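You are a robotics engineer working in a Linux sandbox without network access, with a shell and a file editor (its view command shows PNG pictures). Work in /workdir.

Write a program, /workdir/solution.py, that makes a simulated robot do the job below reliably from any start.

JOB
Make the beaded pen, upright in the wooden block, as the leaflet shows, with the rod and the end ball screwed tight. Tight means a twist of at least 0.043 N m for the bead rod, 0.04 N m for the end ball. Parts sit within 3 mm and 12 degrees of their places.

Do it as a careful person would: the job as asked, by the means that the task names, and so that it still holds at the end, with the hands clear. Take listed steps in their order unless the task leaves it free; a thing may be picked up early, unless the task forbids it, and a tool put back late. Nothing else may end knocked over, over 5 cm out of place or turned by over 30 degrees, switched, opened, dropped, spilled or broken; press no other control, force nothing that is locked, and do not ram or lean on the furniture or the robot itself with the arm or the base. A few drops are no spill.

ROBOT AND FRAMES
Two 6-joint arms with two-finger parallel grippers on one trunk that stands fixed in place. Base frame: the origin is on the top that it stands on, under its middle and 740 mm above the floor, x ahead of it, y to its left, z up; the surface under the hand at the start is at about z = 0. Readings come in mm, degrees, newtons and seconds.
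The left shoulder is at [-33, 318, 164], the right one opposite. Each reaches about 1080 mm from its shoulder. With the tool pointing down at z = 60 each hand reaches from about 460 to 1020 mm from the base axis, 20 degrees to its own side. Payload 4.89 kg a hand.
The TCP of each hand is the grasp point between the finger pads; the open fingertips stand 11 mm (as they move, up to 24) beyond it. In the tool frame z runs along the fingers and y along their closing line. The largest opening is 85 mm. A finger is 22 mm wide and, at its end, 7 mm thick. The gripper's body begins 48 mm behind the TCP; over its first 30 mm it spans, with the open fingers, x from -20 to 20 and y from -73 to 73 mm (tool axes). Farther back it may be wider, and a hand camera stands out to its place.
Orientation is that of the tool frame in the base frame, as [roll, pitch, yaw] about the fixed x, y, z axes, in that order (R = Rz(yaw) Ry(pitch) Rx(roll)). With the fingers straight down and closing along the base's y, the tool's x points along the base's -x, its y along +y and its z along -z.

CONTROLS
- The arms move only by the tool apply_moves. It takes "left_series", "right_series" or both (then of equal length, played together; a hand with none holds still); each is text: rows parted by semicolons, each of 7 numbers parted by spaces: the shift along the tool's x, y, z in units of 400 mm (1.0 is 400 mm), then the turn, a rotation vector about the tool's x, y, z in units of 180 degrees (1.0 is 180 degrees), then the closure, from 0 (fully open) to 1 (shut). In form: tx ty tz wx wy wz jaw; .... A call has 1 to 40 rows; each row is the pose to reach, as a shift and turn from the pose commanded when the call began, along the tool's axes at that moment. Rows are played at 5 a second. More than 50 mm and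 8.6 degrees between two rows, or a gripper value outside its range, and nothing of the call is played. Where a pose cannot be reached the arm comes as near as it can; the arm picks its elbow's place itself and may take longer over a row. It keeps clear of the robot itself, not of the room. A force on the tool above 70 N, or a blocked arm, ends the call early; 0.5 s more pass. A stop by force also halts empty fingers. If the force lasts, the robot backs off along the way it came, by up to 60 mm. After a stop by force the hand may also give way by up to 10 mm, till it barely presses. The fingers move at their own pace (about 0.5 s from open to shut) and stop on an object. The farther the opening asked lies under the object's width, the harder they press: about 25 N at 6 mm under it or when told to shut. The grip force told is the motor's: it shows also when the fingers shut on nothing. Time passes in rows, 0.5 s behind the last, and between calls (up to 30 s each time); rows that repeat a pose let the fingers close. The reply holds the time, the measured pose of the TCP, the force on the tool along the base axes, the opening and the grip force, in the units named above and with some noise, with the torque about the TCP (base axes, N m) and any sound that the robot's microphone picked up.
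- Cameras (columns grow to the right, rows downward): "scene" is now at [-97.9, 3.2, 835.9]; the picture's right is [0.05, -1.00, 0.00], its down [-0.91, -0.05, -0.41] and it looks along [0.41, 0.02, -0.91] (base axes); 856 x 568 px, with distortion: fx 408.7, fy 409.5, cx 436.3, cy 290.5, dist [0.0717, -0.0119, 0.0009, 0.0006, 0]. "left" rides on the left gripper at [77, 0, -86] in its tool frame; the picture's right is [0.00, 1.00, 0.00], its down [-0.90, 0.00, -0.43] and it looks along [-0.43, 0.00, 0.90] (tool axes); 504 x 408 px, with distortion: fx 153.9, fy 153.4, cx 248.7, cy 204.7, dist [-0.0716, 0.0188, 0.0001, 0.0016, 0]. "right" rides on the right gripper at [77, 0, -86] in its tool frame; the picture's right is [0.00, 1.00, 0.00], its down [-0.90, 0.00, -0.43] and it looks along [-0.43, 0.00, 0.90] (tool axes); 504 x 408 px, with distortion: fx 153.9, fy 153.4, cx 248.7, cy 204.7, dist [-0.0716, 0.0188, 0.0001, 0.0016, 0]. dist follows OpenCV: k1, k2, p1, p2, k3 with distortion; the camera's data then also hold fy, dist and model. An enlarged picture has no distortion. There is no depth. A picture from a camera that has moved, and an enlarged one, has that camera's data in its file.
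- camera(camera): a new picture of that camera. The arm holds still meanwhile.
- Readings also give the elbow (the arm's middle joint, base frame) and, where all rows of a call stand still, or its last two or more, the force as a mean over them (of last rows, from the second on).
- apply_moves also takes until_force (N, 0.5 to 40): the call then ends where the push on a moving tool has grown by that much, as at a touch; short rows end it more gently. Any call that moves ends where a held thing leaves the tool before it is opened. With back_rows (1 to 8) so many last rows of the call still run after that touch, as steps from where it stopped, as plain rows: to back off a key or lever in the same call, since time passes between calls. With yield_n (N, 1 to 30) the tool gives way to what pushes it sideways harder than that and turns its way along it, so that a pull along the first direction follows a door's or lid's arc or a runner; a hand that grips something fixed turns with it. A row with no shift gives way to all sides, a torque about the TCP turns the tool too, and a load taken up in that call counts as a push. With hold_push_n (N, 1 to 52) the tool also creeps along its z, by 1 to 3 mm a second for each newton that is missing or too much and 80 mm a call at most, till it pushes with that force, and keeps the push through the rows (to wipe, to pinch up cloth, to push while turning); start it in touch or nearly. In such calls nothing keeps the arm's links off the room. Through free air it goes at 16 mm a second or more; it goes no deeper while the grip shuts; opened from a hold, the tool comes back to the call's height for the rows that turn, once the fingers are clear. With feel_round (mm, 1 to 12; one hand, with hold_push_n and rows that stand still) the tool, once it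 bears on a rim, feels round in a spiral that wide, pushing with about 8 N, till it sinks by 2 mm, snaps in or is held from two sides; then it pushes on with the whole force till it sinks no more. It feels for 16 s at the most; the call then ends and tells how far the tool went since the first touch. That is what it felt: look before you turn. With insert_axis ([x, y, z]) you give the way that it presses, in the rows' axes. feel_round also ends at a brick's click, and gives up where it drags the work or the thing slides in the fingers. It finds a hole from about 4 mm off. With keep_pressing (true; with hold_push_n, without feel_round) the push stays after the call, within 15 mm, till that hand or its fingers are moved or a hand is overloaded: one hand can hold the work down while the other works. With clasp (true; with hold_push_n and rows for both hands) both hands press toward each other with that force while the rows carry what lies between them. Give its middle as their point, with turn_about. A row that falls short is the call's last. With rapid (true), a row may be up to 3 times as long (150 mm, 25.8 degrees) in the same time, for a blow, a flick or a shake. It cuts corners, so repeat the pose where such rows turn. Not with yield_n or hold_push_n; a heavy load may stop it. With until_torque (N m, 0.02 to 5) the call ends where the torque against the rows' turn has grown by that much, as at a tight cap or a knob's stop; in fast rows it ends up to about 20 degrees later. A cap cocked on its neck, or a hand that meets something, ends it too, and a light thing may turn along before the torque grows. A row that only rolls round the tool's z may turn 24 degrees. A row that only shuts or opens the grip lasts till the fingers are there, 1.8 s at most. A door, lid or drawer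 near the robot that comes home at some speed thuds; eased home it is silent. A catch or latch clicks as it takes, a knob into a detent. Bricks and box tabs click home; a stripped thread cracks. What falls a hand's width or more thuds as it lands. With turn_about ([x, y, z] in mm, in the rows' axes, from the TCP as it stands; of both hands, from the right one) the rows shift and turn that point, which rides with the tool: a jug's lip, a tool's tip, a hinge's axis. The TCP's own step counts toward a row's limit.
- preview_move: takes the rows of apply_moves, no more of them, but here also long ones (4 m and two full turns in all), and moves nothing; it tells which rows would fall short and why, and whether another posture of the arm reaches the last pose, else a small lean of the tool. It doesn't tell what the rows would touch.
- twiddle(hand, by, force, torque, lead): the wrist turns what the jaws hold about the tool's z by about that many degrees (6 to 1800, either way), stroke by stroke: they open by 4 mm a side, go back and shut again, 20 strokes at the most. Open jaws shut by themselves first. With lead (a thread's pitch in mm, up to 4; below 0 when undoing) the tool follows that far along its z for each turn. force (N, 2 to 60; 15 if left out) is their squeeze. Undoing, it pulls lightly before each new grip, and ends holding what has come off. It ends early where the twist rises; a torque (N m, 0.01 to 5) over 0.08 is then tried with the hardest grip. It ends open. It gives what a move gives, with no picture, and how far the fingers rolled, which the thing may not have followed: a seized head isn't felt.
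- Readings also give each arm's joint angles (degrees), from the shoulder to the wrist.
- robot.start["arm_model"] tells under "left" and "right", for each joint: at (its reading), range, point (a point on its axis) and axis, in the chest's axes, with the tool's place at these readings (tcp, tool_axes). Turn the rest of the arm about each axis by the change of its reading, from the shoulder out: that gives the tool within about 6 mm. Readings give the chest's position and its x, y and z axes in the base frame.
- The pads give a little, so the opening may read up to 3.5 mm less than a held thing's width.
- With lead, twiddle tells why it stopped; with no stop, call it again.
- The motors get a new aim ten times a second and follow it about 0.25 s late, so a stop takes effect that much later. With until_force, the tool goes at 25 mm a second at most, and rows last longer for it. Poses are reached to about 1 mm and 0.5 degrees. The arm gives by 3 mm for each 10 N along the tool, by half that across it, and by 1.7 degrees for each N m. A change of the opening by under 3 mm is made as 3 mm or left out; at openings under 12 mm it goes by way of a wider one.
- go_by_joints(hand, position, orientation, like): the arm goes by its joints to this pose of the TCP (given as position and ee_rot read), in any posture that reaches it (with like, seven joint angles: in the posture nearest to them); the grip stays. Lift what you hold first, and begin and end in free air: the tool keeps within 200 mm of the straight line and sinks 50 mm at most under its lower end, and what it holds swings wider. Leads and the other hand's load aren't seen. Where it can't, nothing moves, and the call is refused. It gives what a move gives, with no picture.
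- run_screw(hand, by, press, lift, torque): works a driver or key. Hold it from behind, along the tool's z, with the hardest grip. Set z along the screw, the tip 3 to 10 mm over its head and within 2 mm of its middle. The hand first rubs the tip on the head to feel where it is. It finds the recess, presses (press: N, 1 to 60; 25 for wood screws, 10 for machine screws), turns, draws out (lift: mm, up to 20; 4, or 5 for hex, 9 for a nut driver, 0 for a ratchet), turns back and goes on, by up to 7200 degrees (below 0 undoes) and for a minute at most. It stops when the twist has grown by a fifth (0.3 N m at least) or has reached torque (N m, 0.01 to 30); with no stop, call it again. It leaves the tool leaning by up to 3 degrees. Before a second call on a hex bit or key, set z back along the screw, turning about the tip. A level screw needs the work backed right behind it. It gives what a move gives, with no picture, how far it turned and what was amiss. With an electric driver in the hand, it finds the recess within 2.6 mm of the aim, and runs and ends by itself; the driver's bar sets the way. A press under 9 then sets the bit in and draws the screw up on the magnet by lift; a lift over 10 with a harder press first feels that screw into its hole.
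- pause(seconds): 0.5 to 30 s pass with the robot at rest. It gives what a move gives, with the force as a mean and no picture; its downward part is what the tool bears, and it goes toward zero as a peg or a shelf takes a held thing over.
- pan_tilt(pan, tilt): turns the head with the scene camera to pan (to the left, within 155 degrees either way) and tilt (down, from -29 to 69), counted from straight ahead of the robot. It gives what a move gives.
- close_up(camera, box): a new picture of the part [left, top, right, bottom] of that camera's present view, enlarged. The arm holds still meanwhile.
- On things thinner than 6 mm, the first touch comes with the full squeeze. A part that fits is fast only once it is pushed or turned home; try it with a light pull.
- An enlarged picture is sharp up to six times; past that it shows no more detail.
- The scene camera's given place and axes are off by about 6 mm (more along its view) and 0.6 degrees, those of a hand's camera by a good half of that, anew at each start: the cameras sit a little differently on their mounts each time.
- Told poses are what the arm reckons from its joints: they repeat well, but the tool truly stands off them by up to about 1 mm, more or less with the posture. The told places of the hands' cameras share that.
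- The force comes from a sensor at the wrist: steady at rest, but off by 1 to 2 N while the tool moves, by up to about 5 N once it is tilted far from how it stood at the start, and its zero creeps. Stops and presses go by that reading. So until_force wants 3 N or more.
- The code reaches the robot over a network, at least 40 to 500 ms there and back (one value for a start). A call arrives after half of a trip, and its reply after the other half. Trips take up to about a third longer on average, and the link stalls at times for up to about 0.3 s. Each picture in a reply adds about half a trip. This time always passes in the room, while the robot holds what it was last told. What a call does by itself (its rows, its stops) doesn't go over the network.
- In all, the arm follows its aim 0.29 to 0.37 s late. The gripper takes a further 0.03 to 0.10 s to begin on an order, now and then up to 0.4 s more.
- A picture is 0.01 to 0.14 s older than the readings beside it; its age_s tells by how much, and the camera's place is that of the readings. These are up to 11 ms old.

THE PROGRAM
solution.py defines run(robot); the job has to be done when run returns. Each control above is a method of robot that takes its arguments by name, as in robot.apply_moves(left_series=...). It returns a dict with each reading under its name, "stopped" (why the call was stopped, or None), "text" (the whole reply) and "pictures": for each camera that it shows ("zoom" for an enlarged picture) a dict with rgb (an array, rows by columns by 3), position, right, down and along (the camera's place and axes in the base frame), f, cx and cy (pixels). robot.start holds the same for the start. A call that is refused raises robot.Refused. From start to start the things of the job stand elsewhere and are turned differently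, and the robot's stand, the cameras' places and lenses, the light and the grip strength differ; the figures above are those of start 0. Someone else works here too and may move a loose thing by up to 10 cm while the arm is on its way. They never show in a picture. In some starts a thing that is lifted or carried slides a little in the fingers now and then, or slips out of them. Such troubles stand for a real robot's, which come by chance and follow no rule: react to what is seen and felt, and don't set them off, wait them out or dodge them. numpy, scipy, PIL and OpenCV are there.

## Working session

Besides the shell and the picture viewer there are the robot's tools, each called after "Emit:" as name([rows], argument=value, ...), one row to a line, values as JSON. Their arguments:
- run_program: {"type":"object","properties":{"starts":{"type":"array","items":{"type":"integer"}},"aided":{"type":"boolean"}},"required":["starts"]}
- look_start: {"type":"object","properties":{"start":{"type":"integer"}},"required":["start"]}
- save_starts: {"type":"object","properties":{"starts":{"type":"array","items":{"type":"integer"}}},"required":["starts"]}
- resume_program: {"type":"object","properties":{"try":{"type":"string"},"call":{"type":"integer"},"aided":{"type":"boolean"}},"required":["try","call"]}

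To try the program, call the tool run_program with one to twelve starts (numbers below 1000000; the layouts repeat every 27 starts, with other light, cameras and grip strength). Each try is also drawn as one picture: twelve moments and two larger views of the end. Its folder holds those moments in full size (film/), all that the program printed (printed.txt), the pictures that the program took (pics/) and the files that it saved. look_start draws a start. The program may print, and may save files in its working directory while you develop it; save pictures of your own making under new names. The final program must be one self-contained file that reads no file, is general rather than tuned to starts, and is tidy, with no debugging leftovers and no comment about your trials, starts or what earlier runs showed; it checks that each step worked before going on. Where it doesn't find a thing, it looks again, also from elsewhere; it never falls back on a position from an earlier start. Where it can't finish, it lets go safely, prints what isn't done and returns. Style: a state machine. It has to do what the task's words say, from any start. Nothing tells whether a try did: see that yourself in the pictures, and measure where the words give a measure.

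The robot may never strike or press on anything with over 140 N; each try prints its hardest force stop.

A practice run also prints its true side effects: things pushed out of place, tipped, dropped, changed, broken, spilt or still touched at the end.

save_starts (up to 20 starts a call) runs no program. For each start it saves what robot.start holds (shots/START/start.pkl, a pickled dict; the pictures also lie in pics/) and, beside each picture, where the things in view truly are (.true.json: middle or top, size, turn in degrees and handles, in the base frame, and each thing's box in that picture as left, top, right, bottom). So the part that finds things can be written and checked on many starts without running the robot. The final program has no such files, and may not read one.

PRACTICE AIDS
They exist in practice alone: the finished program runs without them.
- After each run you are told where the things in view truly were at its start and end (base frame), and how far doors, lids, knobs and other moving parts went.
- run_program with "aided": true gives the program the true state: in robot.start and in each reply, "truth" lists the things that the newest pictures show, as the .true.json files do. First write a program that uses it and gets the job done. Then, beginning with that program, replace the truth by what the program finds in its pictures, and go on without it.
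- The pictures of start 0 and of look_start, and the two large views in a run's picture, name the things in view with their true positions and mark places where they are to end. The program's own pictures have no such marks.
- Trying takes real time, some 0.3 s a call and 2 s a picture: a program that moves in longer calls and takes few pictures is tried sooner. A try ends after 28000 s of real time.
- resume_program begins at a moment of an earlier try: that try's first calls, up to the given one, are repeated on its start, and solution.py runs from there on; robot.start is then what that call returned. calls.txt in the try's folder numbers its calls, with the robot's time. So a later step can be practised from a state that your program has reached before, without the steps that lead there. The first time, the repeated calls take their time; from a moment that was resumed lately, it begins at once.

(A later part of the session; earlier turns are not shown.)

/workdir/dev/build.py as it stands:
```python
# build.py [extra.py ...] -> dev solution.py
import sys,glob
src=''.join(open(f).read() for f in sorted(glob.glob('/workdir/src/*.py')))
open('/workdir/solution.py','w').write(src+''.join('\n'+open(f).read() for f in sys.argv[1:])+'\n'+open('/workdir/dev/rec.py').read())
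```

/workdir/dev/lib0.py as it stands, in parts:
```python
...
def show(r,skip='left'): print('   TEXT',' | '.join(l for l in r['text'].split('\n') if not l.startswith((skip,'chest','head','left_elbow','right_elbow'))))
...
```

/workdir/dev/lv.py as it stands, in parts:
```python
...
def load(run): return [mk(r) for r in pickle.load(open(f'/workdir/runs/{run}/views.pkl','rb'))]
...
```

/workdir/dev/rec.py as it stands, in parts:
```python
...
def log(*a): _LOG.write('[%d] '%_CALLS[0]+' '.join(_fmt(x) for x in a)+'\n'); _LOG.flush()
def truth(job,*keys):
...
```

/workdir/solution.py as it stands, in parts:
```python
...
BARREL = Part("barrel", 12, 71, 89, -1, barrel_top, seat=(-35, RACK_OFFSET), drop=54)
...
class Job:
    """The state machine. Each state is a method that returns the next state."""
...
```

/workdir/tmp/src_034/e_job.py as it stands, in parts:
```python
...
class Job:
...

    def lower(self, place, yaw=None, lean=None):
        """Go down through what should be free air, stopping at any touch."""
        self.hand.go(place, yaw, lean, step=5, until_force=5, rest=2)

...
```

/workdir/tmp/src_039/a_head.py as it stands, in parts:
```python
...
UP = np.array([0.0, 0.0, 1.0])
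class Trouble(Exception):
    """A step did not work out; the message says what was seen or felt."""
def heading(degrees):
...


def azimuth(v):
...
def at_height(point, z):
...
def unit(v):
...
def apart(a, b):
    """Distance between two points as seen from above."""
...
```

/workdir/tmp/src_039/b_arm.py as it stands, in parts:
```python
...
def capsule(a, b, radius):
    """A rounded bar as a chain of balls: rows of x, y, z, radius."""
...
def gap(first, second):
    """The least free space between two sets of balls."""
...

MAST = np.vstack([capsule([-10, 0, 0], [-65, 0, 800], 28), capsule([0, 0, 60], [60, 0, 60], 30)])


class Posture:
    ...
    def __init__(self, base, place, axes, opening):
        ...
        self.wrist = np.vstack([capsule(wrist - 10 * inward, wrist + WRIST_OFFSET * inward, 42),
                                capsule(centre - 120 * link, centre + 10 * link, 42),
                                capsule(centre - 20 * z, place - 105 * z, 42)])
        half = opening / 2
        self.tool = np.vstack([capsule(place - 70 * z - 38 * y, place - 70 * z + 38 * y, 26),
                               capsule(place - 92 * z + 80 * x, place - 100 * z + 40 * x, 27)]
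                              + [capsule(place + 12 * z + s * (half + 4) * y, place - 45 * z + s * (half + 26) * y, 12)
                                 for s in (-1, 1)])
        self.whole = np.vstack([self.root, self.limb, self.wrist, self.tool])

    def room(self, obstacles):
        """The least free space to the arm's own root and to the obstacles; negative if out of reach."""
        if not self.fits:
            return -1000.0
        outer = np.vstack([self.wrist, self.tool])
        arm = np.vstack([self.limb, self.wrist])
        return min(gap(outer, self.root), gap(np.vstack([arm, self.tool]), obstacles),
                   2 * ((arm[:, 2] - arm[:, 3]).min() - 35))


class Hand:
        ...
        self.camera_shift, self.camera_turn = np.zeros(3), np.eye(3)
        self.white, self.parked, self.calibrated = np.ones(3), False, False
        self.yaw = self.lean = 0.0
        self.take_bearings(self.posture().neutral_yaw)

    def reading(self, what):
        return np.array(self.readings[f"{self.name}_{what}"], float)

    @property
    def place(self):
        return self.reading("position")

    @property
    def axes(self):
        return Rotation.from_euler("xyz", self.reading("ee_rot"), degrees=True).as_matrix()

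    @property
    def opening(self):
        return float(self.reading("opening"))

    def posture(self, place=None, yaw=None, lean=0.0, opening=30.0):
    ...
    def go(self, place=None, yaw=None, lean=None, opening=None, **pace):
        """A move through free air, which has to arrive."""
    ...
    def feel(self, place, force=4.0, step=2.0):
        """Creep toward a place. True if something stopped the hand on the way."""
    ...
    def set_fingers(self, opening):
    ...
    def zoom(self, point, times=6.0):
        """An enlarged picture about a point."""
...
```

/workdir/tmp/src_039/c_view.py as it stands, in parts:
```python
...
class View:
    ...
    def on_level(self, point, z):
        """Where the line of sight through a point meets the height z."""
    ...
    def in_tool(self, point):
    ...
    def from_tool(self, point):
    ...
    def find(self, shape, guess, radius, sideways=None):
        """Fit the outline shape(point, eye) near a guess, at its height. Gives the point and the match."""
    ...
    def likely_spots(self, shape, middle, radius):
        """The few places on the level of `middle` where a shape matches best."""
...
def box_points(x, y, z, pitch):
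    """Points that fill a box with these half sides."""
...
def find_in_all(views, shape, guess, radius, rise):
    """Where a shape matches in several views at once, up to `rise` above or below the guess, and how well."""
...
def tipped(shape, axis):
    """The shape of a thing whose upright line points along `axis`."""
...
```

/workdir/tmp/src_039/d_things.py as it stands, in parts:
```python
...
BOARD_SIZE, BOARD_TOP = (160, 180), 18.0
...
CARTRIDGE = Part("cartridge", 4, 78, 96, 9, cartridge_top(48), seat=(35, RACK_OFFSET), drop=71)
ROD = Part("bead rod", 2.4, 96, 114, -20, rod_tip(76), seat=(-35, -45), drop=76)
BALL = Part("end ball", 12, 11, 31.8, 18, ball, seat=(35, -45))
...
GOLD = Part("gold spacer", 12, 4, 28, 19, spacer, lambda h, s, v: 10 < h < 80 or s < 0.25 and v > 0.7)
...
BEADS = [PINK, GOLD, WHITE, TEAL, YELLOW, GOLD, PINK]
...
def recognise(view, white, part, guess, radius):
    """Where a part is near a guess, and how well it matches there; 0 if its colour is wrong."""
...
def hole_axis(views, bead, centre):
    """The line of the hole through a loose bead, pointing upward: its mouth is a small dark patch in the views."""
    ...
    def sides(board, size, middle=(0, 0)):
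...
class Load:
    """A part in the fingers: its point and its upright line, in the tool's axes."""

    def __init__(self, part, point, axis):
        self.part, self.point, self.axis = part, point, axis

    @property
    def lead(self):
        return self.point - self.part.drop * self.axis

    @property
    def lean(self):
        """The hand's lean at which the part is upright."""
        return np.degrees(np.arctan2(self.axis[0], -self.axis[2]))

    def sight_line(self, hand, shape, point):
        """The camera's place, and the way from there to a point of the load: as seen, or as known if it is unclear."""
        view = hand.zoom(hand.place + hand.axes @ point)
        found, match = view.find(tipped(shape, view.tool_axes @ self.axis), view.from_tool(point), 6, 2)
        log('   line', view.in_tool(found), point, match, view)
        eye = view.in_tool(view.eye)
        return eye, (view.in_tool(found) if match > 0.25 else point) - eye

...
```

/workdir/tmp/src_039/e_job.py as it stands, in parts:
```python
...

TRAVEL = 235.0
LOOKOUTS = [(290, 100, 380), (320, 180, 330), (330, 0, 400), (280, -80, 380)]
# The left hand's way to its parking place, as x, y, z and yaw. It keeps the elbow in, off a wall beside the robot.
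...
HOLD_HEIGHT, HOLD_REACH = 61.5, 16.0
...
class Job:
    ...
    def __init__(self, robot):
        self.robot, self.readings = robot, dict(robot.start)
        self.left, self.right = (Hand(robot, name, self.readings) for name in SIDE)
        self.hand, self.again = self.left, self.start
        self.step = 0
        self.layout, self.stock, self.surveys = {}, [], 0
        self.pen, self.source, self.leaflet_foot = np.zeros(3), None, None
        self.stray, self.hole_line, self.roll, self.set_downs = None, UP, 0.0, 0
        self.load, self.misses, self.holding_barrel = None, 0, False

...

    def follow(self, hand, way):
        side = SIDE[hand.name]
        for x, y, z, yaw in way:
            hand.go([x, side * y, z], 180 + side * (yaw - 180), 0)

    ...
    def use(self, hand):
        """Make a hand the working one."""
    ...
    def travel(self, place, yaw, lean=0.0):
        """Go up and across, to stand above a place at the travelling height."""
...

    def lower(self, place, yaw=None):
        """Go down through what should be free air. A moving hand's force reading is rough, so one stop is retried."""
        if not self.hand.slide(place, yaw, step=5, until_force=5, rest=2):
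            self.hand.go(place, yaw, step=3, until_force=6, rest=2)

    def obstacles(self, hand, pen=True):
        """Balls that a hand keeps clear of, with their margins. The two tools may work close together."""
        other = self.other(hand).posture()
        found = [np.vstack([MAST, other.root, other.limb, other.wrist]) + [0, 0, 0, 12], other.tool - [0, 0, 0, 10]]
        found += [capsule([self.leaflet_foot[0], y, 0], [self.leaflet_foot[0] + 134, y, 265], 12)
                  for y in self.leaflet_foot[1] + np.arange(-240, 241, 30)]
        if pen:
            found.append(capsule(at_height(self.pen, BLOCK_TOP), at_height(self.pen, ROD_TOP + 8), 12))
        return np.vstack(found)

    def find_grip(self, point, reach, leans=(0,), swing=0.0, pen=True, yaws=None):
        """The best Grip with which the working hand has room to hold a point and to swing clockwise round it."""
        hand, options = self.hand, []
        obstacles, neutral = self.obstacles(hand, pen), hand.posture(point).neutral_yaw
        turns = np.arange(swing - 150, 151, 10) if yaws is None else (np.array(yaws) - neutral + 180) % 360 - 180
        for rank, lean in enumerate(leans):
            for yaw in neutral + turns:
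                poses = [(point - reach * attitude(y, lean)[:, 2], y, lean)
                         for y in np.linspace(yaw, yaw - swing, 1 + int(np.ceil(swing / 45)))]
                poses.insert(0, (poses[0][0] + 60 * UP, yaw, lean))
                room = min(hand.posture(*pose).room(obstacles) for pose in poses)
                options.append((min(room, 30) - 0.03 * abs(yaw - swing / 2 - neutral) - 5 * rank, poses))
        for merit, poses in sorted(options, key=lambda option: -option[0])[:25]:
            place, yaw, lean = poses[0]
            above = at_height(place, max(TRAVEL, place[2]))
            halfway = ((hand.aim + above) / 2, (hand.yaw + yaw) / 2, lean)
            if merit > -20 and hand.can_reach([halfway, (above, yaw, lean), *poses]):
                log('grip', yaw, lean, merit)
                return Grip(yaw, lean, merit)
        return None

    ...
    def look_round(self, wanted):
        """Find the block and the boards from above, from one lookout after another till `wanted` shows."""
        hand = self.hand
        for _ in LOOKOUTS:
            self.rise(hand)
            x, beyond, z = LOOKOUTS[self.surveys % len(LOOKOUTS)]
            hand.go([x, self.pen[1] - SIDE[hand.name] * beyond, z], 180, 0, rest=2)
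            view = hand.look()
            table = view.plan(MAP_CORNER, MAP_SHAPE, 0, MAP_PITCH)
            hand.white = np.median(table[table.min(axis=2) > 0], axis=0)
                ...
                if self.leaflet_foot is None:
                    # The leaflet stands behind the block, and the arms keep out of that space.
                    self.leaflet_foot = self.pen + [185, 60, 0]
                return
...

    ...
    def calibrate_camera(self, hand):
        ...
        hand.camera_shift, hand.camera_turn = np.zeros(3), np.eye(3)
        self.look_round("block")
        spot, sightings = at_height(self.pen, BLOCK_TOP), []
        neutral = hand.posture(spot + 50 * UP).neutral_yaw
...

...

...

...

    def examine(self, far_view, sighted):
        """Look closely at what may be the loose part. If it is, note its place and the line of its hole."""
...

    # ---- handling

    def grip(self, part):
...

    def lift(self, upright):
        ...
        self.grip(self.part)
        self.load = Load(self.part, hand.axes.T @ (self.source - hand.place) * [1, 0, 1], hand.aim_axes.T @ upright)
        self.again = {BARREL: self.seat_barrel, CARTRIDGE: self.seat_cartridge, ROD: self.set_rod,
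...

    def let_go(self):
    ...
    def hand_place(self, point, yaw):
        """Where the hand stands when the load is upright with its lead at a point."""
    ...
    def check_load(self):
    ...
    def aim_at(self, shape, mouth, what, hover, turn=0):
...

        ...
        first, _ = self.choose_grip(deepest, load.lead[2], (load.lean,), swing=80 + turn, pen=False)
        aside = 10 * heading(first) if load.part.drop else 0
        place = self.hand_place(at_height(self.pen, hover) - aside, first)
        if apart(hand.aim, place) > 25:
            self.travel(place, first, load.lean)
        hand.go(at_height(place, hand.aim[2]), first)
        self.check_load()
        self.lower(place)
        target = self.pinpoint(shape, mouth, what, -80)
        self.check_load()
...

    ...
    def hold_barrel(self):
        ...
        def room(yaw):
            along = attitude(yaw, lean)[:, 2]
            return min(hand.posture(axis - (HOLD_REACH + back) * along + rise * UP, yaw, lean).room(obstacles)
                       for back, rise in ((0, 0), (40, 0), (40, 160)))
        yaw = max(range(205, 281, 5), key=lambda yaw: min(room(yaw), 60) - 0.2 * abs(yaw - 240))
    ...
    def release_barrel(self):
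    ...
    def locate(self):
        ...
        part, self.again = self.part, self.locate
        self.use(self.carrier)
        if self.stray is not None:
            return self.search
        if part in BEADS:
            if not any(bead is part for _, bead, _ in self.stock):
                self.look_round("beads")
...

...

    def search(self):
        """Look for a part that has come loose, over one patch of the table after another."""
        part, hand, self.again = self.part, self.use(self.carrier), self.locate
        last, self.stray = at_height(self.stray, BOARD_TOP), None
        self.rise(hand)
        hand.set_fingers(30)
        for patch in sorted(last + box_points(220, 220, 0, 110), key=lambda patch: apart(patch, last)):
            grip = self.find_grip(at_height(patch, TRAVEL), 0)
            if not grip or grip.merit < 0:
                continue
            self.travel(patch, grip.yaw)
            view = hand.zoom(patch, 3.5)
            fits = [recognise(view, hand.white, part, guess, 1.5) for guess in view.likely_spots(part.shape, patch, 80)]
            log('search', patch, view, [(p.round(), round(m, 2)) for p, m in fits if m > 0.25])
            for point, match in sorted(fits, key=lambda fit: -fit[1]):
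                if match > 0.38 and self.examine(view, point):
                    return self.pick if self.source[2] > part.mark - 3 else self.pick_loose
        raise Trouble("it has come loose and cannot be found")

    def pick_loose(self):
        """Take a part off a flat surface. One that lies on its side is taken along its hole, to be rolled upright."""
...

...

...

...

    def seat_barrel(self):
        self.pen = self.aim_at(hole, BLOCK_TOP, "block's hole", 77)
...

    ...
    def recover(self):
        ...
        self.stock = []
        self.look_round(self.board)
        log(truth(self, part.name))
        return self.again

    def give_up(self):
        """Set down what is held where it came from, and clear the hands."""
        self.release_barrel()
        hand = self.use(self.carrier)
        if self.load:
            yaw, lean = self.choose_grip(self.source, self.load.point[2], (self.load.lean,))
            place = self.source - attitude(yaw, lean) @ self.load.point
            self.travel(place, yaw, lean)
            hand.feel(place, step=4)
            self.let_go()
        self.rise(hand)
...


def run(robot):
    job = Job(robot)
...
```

```bash
cd /workdir && python3 - <<'E'
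import re
def sub(f,a,b,n=1):
    s=open(f).read(); assert s.count(a)>=1,(f,a); 
    if n==1: assert s.count(a)==1,(f,a,s.count(a))
    open(f,'w').write(s.replace(a,b))
J='src/e_job.py'; D='src/d_things.py'; B='src/b_arm.py'
# leaflet as a soft half space
sub(B,'''    def room(self, obstacles):
        """The least free space to the arm's own root and to the obstacles; negative if out of reach."""
        if not self.fits:
            return -1000.0
        outer = np.vstack([self.wrist, self.tool])
        arm = np.vstack([self.limb, self.wrist])
        return min(gap(outer, self.root), gap(np.vstack([arm, self.tool]), obstacles),
                   2 * ((arm[:, 2] - arm[:, 3]).min() - 35))
''','''    def room(self, obstacles, leaflet_foot):
        """The least free space round the arm; negative if the pose is out of reach.

        The leaflet slopes up and away from the line x = `leaflet_foot`. Its width is not known, so the space
        behind that slope counts against a pose without ruling it out.
        """
        if not self.fits:
            return -1000.0
        arm = np.vstack([self.limb, self.wrist])
        x, _, z, radius = (moving := np.vstack([arm, self.tool])).T
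        to_leaflet = (np.maximum(0.9 * (leaflet_foot - x) + 0.45 * z, z - LEAFLET_HEIGHT) - radius).min()
        return min(gap(np.vstack([self.wrist, self.tool]), self.root), gap(moving, obstacles),
                   2 * ((arm[:, 2] - arm[:, 3]).min() - 35), max(to_leaflet, to_leaflet / 20))
''')
sub(B,'''        self.whole = np.vstack([self.root, self.limb, self.wrist, self.tool])
''','')
sub(B,'''MAST = np.vstack([capsule([-10, 0, 0], [-65, 0, 800], 28), capsule([0, 0, 60], [60, 0, 60], 30)])
''','''MAST = np.vstack([capsule([-10, 0, 0], [-65, 0, 800], 28), capsule([0, 0, 60], [60, 0, 60], 30)])
LEAFLET_HEIGHT = 275.0
''')
sub(J,'''        found += [capsule([self.leaflet_foot[0], y, 0], [self.leaflet_foot[0] + 134, y, 265], 12)
                  for y in self.leaflet_foot[1] + np.arange(-240, 241, 30)]
''','')
sub(J,'room = min(hand.posture(*pose).room(obstacles) for pose in poses)','room = min(hand.posture(*pose).room(obstacles, self.leaflet_foot) for pose in poses)')
sub(J,'''            return min(hand.posture(axis - (HOLD_REACH + back) * along + rise * UP, yaw, lean).room(obstacles)
                       for back, rise in ((0, 0), (40, 0), (40, 160)))''','''            places = [axis - (HOLD_REACH + back) * along + rise * UP for back, rise in ((0, 0), (40, 0), (40, 160))]
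            return min(hand.posture(place, yaw, lean).room(obstacles, self.leaflet_foot) for place in places)''')
sub(J,'''                    # The leaflet stands behind the block, and the arms keep out of that space.
                    self.leaflet_foot = self.pen + [185, 60, 0]''','''                    self.leaflet_foot = self.pen[0] + BLOCK_TO_LEAFLET''')
sub(J,'TRAVEL = 235.0\n','TRAVEL, SEARCH_HEIGHT = 235.0, 320.0\nBLOCK_TO_LEAFLET = 172.0\n')
# carrier as an attribute
sub(J,'''    @property
    def carrier(self):
        return self.left if self.part in BEADS else self.right

''','')
sub(J,'self.hand, self.again = self.left, self.start','self.hand, self.carrier, self.again = self.left, self.right, self.start')
sub(J,'''        self.use(self.carrier)
        if self.stray is not None:
            return self.search
        if part in BEADS:''','''        if self.stray is not None:
            return self.search
        self.carrier = self.use(self.left if part in BEADS else self.right)
        if part in BEADS:''')
sub(J,'''    def follow(self, hand, way):''','''    def handiest(self, point):
        """The hand that fetches a loose part: for a bead the nearer one, unless its own base is in the way."""
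        near, far = sorted((self.left, self.right), key=lambda hand: apart(hand.base, point))
        return self.right if self.part is BALL else near if apart(near.base, point) > 235 else far

    def follow(self, hand, way):''')
s=open(J).read()
a=s.index('    def examine(self'); b=s.index('    # ---- handling')
s=s[:a]+'''    def examine(self, above, guesses):
        """Look for the loose part at the guesses, from three sides. Gives its place, or None, and the views."""
        part, hand, views = self.part, self.hand, []
        for swing in (120, 60):
            if grip := self.find_grip(above, 0, swing=swing):
                break
        else:
            return None, views
        self.travel(above, grip.yaw)
        self.lower(above)
        for turn in (0, swing / 2, swing):
            hand.go(yaw=grip.yaw - turn, rest=2)
            views.append(hand.zoom(np.mean(guesses, axis=0)))
        point, match = max((find_in_all(views, part.shape, guess, 4, 1.5) for guess in guesses), key=lambda fit: fit[1])
        log('examine', point, match, views, truth(self, part.name))
        found = match > 0.45 and any(recognise(view, hand.white, part, point, 1)[1] > 0.4 for view in views)
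        return point if found else None, views

    def scan(self, patch):
        """Yield the places on a patch of the table where the loose part seems to be, as seen from high up."""
        part, hand, above = self.part, self.use(self.handiest(patch)), at_height(patch, SEARCH_HEIGHT)
        if not (grip := self.find_grip(above, 0)):
            return
        self.travel(above, grip.yaw)
        view = hand.zoom(patch, 5)
        fits = [recognise(view, hand.white, part, guess, 1.5) for guess in view.likely_spots(part.shape, patch, 80)]
        log('search', hand.name, patch, view, [(p.round(), round(m, 2)) for p, m in fits if m > 0.25])
        levels = (part.height / 2 + 0.5, BOARD_TOP + part.height / 2 + 0.5, part.mark)
        for sighted, match in sorted(fits, key=lambda fit: -fit[1]):
            if match > 0.38:
                self.use(hand)
                point, _ = self.examine(above, [view.on_level(sighted, z) for z in levels])
                if point is not None:
                    yield point

'''+s[b:]
a=s.index('    def search(self'); b=s.index('    def pick_loose(self')
s=s[:a]+'''    def search(self):
        """Look for a part that has come loose, over one patch of the table after another."""
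        part, self.again = self.part, self.locate
        last, self.stray = at_height(self.stray, BOARD_TOP), None
        self.rise(self.hand)
        self.hand.set_fingers(30)
        for patch in sorted(last + box_points(220, 220, 0, 110), key=lambda patch: (
                apart(patch, last) > 200, self.handiest(patch) is not self.handiest(last), apart(patch, last))):
            for guess in self.scan(patch):
                self.carrier = self.use(self.handiest(guess))
                point, views = self.examine(at_height(guess, 80), [guess])
                if point is not None:
                    self.source, self.hole_line = point, UP if part in (GOLD, BALL) else hole_axis(views, part, point)
                    log('hole', np.degrees(np.arccos(self.hole_line[2])), azimuth(self.hole_line))
                    return self.pick if point[2] > part.mark - 3 else self.pick_loose
        raise Trouble("it has come loose and cannot be found")

'''+s[b:]
open(J,'w').write(s)
sub(J,'''        self.look_round(self.board)
        log(truth''','''        self.look_round("block")
        log(truth''')
# gauge before lowering, put back
sub(D,'''    """A part in the fingers: its point and its upright line, in the tool's axes."""

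    def __init__(self, part, point, axis):
        self.part, self.point, self.axis = part, point, axis
''','''    """A part in the fingers: its point and its upright line in the tool's axes, and the pose it was taken at."""

    def __init__(self, part, hand, point, upright):
        self.part, self.origin = part, (hand.aim, hand.yaw, hand.lean)
        self.point, self.axis = hand.axes.T @ (point - hand.place) * [1, 0, 1], hand.aim_axes.T @ upright
''')
s=open(D).read()
a=s.index('    def sight_line(')
s=s[:a]+'''    def sight_line(self, hand, shape, point, slides=(0,)):
        """The camera's place and the way from there to a point of the load, or None if it does not show."""
        view = hand.zoom(hand.place + hand.axes @ point)
        shape = tipped(shape, view.tool_axes @ self.axis)
        for slide in slides:
            found, match = view.find(shape, view.from_tool(point - slide * self.axis), 6, 2)
            log('   line', view.in_tool(found), point, slide, match, view)
            if match > 0.33:
                return view.in_tool(view.eye), view.in_tool(found) - view.in_tool(view.eye)
        return None

    def gauge(self, hand):
        """See how the part sits now: it may have slid along the fingers, and the cartridge hangs askew.

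        False if it does not show anywhere near its place.
        """
        shape, point = {ROD: (rod_cap, self.lead), CARTRIDGE: (pinched_cartridge, self.point)
                        }.get(self.part, (self.part.shape, self.point))
        if not (line := self.sight_line(hand, shape, point, (0, 10) if self.part.drop else (0,))):
            return False
        eye, sight = line
        self.point = self.point + eye + sight * (point[0] - eye[0]) / sight[0] - point
        if self.part is CARTRIDGE and (line := self.sight_line(hand, cartridge_shoulder, self.lead)):
            eye, sight = line
            self.axis = unit(self.point - eye - sight * (self.lead[2] - eye[2]) / sight[2])
        log('gauge', self.point, self.lead, self.lean, truth(None, self.part.name))
        return True
'''
open(D,'w').write(s)
sub(J,'self.load = Load(self.part, hand.axes.T @ (self.source - hand.place) * [1, 0, 1], hand.aim_axes.T @ upright)','self.load = Load(self.part, hand, self.source, upright)')
sub(J,'''        aside = 10 * heading(first) if load.part.drop else 0
        place = self.hand_place(at_height(self.pen, hover) - aside, first)
        if apart(hand.aim, place) > 25:
            self.travel(place, first, load.lean)
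        hand.go(at_height(place, hand.aim[2]), first)
        self.check_load()
        self.lower(place)
''','''        spot = at_height(self.pen, hover) - (10 * heading(first) if load.part.drop else 0)
        if apart(hand.aim, self.hand_place(spot, first)) > 25:
            self.travel(self.hand_place(spot, first), first, load.lean)
        hand.go(at_height(self.hand_place(spot, first), hand.aim[2]), first, rest=2)
        self.check_load()
        if load.part.drop and not load.gauge(hand):
            self.again = self.put_back
            raise Trouble("it has slid too far in the fingers")
        self.lower(self.hand_place(spot, first), first, load.lean)
''')
sub(J,'''    def lower(self, place, yaw=None):''','''    def lower(self, place, yaw=None, lean=None):''')
sub(J,'''self.hand.slide(place, yaw, step=5, until_force=5, rest=2):
            self.hand.go(place, yaw, step=3''','''self.hand.slide(place, yaw, lean, step=5, until_force=5, rest=2):
            self.hand.go(place, yaw, lean, step=3''')
sub(J,'''    def seat_barrel(self):''','''    def put_back(self):
        """Return the load to where it came from, to be taken afresh."""
        hand = self.use(self.carrier)
        place, yaw, lean = self.load.origin
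        self.travel(place, yaw, lean)
        if hand.feel(place, 5, 4):
            hand.feel(place, 5, 2)
        log('put back', hand.place - place, truth(self, self.part.name))
        self.let_go()
        self.again = self.locate
        return self.locate

    def seat_barrel(self):''')
s=open(J).read()
a=s.index('    def give_up('); b=s.index('def run(robot)')
s=s[:a]+'''    def give_up(self):
        """Put back what is held, and clear the hands."""
        self.release_barrel()
        if self.load:
            self.put_back()
        self.rise(self.hand)
        return None


'''+s[b:]
open(J,'w').write(s)
E
grep -n "whole\|leaflet_foot" src/*.py dev/*.py | cut -c1-140
```

```text
src/b_arm.py:65:    def room(self, obstacles, leaflet_foot):
src/b_arm.py:68:        The leaflet slopes up and away from the line x = `leaflet_foot`. Its width is not known, so the space
src/b_arm.py:75:        to_leaflet = (np.maximum(0.9 * (leaflet_foot - x) + 0.45 * z, z - LEAFLET_HEIGHT) - radius).min()
src/e_job.py:29:        self.pen, self.source, self.leaflet_foot = np.zeros(3), None, None
src/e_job.py:113:                room = min(hand.posture(*pose).room(obstacles, self.leaflet_foot) for pose in poses)
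src/e_job.py:148:                if self.leaflet_foot is None:
src/e_job.py:149:                    self.leaflet_foot = self.pen[0] + BLOCK_TO_LEAFLET
src/e_job.py:350:            return min(hand.posture(place, yaw, lean).room(obstacles, self.leaflet_foot) for place in places)
dev/collect.py:21:        other=o.posture().whole+[0,0,0,15]
dev/collect.py:56:                if h.posture(p+[0,0,42],y2).room(np.vstack([MAST,o.posture().whole]))>35 and h.slide(yaw=y2): h.zoom(p)
dev/t3.py:7:    parked=P(RB,np.array([90,-140,690.]),235,0).whole+[0,0,0,15]
```

```bash
cd /workdir && cat > dev/x6.py <<'E'
# forced troubles
_lift0=Job.lift; _DONE=set()
def _lift(self,upright):
    hand=self.hand; rng=np.random.default_rng(int(self.layout['block'][0][0])//10*100+self.step)
    if self.step in _DONE: return _lift0(self,upright)
    _DONE.add(self.step)
    if self.part.drop:
        slide={BARREL:rng.choice([12,19]),CARTRIDGE:rng.choice([6,11]),ROD:rng.choice([15,25,36])}[self.part]
        log('NOTE forced slide',self.part.name,slide)
        self.grip(self.part); load=Load(self.part,hand,self.source,upright)
        hand.set_fingers(self.part.width+6); hand.go(hand.aim+slide*UP,step=8,rest=2)
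        nxt=_lift0(self,upright); self.load=load; return nxt
    nxt=_lift0(self,upright)
    if self.part in BEADS and rng.random()<0.5:
        log('NOTE forced drop',self.part.name)
        hand.go(at_height(hand.aim,rng.choice([130,200,235]))); hand.set_fingers(self.part.width+4); self.robot.pause(seconds=3); hand.set_fingers(0)
    return nxt
Job.lift=_lift
E
python3 dev/build.py dev/x6.py && python3 -c "import ast;ast.parse(open('solution.py').read())"
```

```text
(no output)
```

Emit:
run_program(starts=[0,2,3,13], aided=true)

```text
start 0: the program ran to its end; ended at 1884 s after 970 calls; force stops 0; side effects: none; picture: runs/040_start0/film.png
truly, at the start (base frame, mm): wooden pen block middle [232.0, -26.0, 23.0], turned -94.0 degrees; short pen barrel middle [322.0, 233.0, 54.0], turned -91.0 degrees; brass ink cartridge middle [322.0, 163.0, 57.0], turned -91.0 degrees; pink bead middle [244.0, -161.0, 31.0], turned -72.0 degrees; gold spacer middle [328.0, -244.0, 28.0], turned -72.0 degrees; white bead middle [208.0, -228.0, 32.0], turned -72.0 degrees; big teal bead middle [260.0, -211.0, 34.0], turned -72.0 degrees; yellow bead middle [297.0, -145.0, 32.0], turned -72.0 degrees; gold spacer middle [192.0, -178.0, 28.0], turned -72.0 degrees; pink bead middle [276.0, -260.0, 31.0], turned -72.0 degrees; bead rod middle [237.0, 234.0, 66.0], turned -91.0 degrees; end ball middle [237.0, 164.0, 32.0], turned -91.0 degrees; beaded pen leaflet middle [557.0, -8.0, 133.0], turned -92.0 degrees; black bead middle [313.0, -194.0, 31.0], turned -72.0 degrees; mica tub middle [615.0, -620.0, 35.0], turned -74.0 degrees; bead board middle [260.0, -211.0, 16.0], turned -72.0 degrees
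truly, at the end (base frame, mm): wooden pen block middle [233.0, -26.0, 23.0], turned -94.0 degrees; short pen barrel middle [233.0, -26.0, 46.0], turned -150.0 degrees; pink bead middle [233.0, -26.0, 100.0], turned -51.0 degrees; gold spacer middle [233.0, -27.0, 153.0], turned -94.0 degrees; white bead middle [233.0, -27.0, 116.0], turned 66.0 degrees; big teal bead middle [233.0, -26.0, 130.0], turned -106.0 degrees; yellow bead middle [233.0, -26.0, 144.0], turned 5.0 degrees; gold spacer middle [233.0, -27.0, 108.0], turned -114.0 degrees; pink bead middle [233.0, -27.0, 160.0], turned -102.0 degrees; bead rod middle [233.0, -26.0, 124.0], turned -153.0 degrees; end ball middle [233.0, -27.0, 173.0], turned -63.0 degrees; black bead middle [313.0, -194.0, 31.0], turned -72.0 degrees; bead board middle [261.0, -210.0, 16.0], turned -72.0 degrees; pen parts board middle [282.0, 198.0, 24.0], turned -91.0 degrees; red bead middle [224.0, -277.0, 32.0], turned -72.0 degrees; beaded pen leaflet middle [557.0, -8.0, 133.0], turned -92.0 degrees
barrel: in place
cartridge: in place
bead rod: in place
pink bead: it has slipped from its place in the fingers
pink bead: in place
gold spacer: in place
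white bead: it has slipped from its place in the fingers
white bead: in place
teal bead: in place
yellow bead: it has slipped from its place in the fingers
yellow bead: in place
gold spacer: in place
pink bead: in place
end ball: in place
The pen is finished.

start 2: the program ran to its end; ended at 3471 s after 2083 calls; force stops 0; side effects: none; picture: runs/040_start2/film.png
truly, at the start (base frame, mm): wooden pen block middle [171.0, -177.0, 23.0], turned -95.0 degrees; short pen barrel middle [284.0, 81.0, 54.0], turned -65.0 degrees; brass ink cartridge middle [314.0, 18.0, 57.0], turned -65.0 degrees; pink bead middle [229.0, -292.0, 31.0], turned -85.0 degrees; gold spacer middle [294.0, -390.0, 28.0], turned -85.0 degrees; white bead middle [179.0, -349.0, 32.0], turned -85.0 degrees; big teal bead middle [234.0, -344.0, 34.0], turned -85.0 degrees; yellow bead middle [284.0, -287.0, 32.0], turned -85.0 degrees; gold spacer middle [175.0, -297.0, 28.0], turned -85.0 degrees; pink bead middle [239.0, -395.0, 31.0], turned -85.0 degrees; bead rod middle [207.0, 45.0, 66.0], turned -65.0 degrees; end ball middle [236.0, -19.0, 32.0], turned -65.0 degrees; beaded pen leaflet middle [510.0, -111.0, 133.0], turned -87.0 degrees; pen parts board middle [262.0, 32.0, 24.0], turned -65.0 degrees; purple t-shirt middle [51.0, -840.0, 28.0], its own corners (two of the hem, then the upper outer ends) [[33.0, -903.0, 2.0], [120.0, -874.0, 2.0], [147.0, -844.0, 1.0], [-31.0, -884.0, 1.0]], the middle of its top edge [72.0, -740.0, 2.0], 20% lying open; mica tub middle [565.0, -770.0, 35.0], turned -74.0 degrees
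truly, at the end (base frame, mm): wooden pen block middle [171.0, -176.0, 23.0], turned -95.0 degrees; short pen barrel middle [219.0, 51.0, 35.0], turned -154.0 degrees; pink bead middle [172.0, 105.0, 18.0], turned 43.0 degrees; gold spacer middle [294.0, -390.0, 28.0], turned -84.0 degrees; white bead middle [162.0, 116.0, 14.0], turned 165.0 degrees; big teal bead middle [154.0, 127.0, 11.0], turned -136.0 degrees; yellow bead middle [144.0, 138.0, 8.0], turned -152.0 degrees; gold spacer middle [168.0, 110.0, 16.0], turned -134.0 degrees; pink bead middle [240.0, -396.0, 31.0], turned -84.0 degrees; bead rod middle [169.0, 109.0, 17.0], turned -147.0 degrees; end ball middle [137.0, 146.0, 6.0], turned -117.0 degrees; pen parts board middle [262.0, 33.0, 24.0], turned -65.0 degrees; beaded pen leaflet middle [510.0, -111.0, 133.0], turned -87.0 degrees; black bead middle [289.0, -338.0, 31.0], turned -84.0 degrees; bead board middle [234.0, -344.0, 16.0], turned -84.0 degrees; red bead middle [185.0, -401.0, 32.0], turned -84.0 degrees
barrel: in place
cartridge: in place
bead rod: in place
pink bead: in place
gold spacer: in place
white bead: it has slipped from its place in the fingers
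white bead: the left hand did not arrive (it fell short)
white bead: in place
teal bead: it has slipped from its place in the fingers
teal bead: it has come loose and cannot be found
teal bead: in place
yellow bead: in place
gold spacer: it has slipped from its place in the fingers
gold spacer: the rod's tip is not where it should be
gold spacer: the rod's tip is not where it should be
gold spacer: the rod's tip is not where it should be
gold spacer: the rod's tip is not where it should be
gold spacer: the rod's tip is not where it should be
gold spacer: the rod's tip is not where it should be
gold spacer: the rod's tip is not where it should be
Not done: gold spacer, pink bead, end ball

start 3: the program ran to its end; ended at 2614 s after 2012 calls; force stops 0; side effects: none; picture: runs/040_start3/film.png
truly, at the start (base frame, mm): wooden pen block middle [282.0, 22.0, 23.0], turned -90.0 degrees; short pen barrel middle [388.0, 286.0, 54.0], turned -104.0 degrees; brass ink cartridge middle [372.0, 218.0, 57.0], turned -104.0 degrees; pink bead middle [314.0, -93.0, 31.0], turned -94.0 degrees; gold spacer middle [362.0, -200.0, 28.0], turned -94.0 degrees; white bead middle [256.0, -141.0, 32.0], turned -94.0 degrees; big teal bead middle [311.0, -145.0, 34.0], turned -94.0 degrees; yellow bead middle [369.0, -97.0, 32.0], turned -94.0 degrees; gold spacer middle [259.0, -89.0, 28.0], turned -94.0 degrees; pink bead middle [307.0, -196.0, 31.0], turned -94.0 degrees; bead rod middle [306.0, 307.0, 66.0], turned -104.0 degrees; end ball middle [289.0, 239.0, 32.0], turned -104.0 degrees; beaded pen leaflet middle [590.0, 67.0, 133.0], turned -82.0 degrees; mica tub middle [665.0, -570.0, 35.0], turned -74.0 degrees; black bead middle [365.0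, -149.0, 31.0], turned -94.0 degrees; pen parts board middle [341.0, 262.0, 24.0], turned -104.0 degrees
truly, at the end (base frame, mm): wooden pen block middle [281.0, 22.0, 23.0], turned -90.0 degrees; short pen barrel middle [281.0, 22.0, 46.0], turned -150.0 degrees; pink bead middle [281.0, 23.0, 100.0], turned -131.0 degrees; gold spacer middle [281.0, 22.0, 153.0], turned -136.0 degrees; white bead middle [281.0, 23.0, 116.0], turned -125.0 degrees; big teal bead middle [281.0, 22.0, 130.0], turned -126.0 degrees; yellow bead middle [281.0, 22.0, 144.0], turned 10.0 degrees; gold spacer middle [281.0, 22.0, 108.0], turned -128.0 degrees; pink bead middle [93.0, -302.0, 6.0], turned 20.0 degrees; bead rod middle [281.0, 22.0, 124.0], turned -176.0 degrees; end ball middle [289.0, 238.0, 32.0], turned -104.0 degrees; beaded pen leaflet middle [590.0, 67.0, 133.0], turned -82.0 degrees; black bead middle [366.0, -148.0, 31.0], turned -94.0 degrees; pen parts board middle [341.0, 261.0, 24.0], turned -104.0 degrees; bead board middle [311.0, -143.0, 16.0], turned -94.0 degrees
barrel: in place
cartridge: in place
bead rod: in place
pink bead: in place
gold spacer: it has slipped from its place in the fingers
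gold spacer: in place
white bead: in place
teal bead: in place
yellow bead: it has slipped from its place in the fingers
yellow bead: in place
gold spacer: in place
pink bead: it has slipped from its place in the fingers
pink bead: it has come loose and cannot be found
pink bead: it has come loose and cannot be found
pink bead: it has come loose and cannot be found
pink bead: it has come loose and cannot be found
pink bead: it has come loose and cannot be found
pink bead: it has come loose and cannot be found
pink bead: it has come loose and cannot be found
Not done: pink bead, end ball

start 13: the program ran to its end; ended at 1157 s after 678 calls; force stops 0; side effects: none; picture: runs/040_start13/film.png
truly, at the start (base frame, mm): wooden pen block middle [156.0, -40.0, 23.0], turned -71.0 degrees; short pen barrel middle [225.0, 186.0, 54.0], turned -83.0 degrees; brass ink cartridge middle [235.0, 117.0, 57.0], turned -83.0 degrees; pink bead middle [241.0, -148.0, 31.0], turned -90.0 degrees; gold spacer middle [296.0, -252.0, 28.0], turned -90.0 degrees; white bead middle [186.0, -200.0, 32.0], turned -90.0 degrees; big teal bead middle [241.0, -200.0, 34.0], turned -90.0 degrees; yellow bead middle [296.0, -148.0, 32.0], turned -90.0 degrees; gold spacer middle [186.0, -148.0, 28.0], turned -90.0 degrees; pink bead middle [241.0, -252.0, 31.0], turned -90.0 degrees; bead rod middle [141.0, 175.0, 66.0], turned -83.0 degrees; end ball middle [150.0, 106.0, 32.0], turned -83.0 degrees; beaded pen leaflet middle [457.0, -64.0, 133.0], turned -87.0 degrees; black bead middle [296.0, -200.0, 31.0], turned -90.0 degrees; mica tub middle [515.0, -670.0, 35.0], turned -74.0 degrees; bead board middle [241.0, -200.0, 16.0], turned -90.0 degrees
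truly, at the end (base frame, mm): wooden pen block middle [155.0, -39.0, 23.0], turned -71.0 degrees; short pen barrel middle [98.0, 127.0, 24.0], turned -101.0 degrees; pink bead middle [34.0, 159.0, 13.0], turned -79.0 degrees; gold spacer middle [296.0, -252.0, 28.0], turned -91.0 degrees; white bead middle [19.0, 166.0, 11.0], turned -119.0 degrees; big teal bead middle [7.0, 173.0, 9.0], turned -108.0 degrees; yellow bead middle [-6.0, 179.0, 7.0], turned 54.0 degrees; gold spacer middle [27.0, 163.0, 12.0], turned -84.0 degrees; pink bead middle [241.0, -252.0, 31.0], turned -90.0 degrees; bead rod middle [29.0, 162.0, 13.0], turned -119.0 degrees; end ball middle [-16.0, 184.0, 6.0], turned -117.0 degrees; pen parts board middle [189.0, 146.0, 24.0], turned -83.0 degrees; beaded pen leaflet middle [457.0, -64.0, 133.0], turned -87.0 degrees; bead board middle [241.0, -200.0, 16.0], turned -90.0 degrees; black bead middle [296.0, -200.0, 31.0], turned -90.0 degrees; red bead middle [186.0, -252.0, 32.0], turned -90.0 degrees
barrel: in place
cartridge: in place
bead rod: it has slid too far in the fingers
bead rod: in place
pink bead: in place
gold spacer: in place
white bead: in place
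teal bead: it has slipped from its place in the fingers
teal bead: in place
yellow bead: in place
gold spacer: it has slipped from its place in the fingers
gold spacer: the rod's tip is not where it should be
gold spacer: the left hand did not arrive (stopped in row 4 (left hand): the force on the tool changed by as much as was asked; the commanded pose now lies on the row's line, as far along as the tool got)
gold spacer: the left hand did not arrive (stopped in row 4 (left hand): the force on the tool changed by as much as was asked; the commanded pose now lies on the row's line, as far along as the tool got)
gold spacer: the left hand did not arrive (stopped in row 4 (left hand): the force on the tool changed by as much as was asked; the commanded pose now lies on the row's line, as far along as the tool got)
gold spacer: the left hand did not arrive (stopped in row 3 (left hand): the force on the tool changed by as much as was asked; the commanded pose now lies on the row's line, as far along as the tool got)
gold spacer: the left hand did not arrive (stopped in row 4 (left hand): the force on the tool changed by as much as was asked; the commanded pose now lies on the row's line, as far along as the tool got)
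gold spacer: the left hand did not arrive (stopped in row 4 (left hand): the force on the tool changed by as much as was asked; the commanded pose now lies on the row's line, as far along as the tool got)
Not done: gold spacer, pink bead, end ball
```

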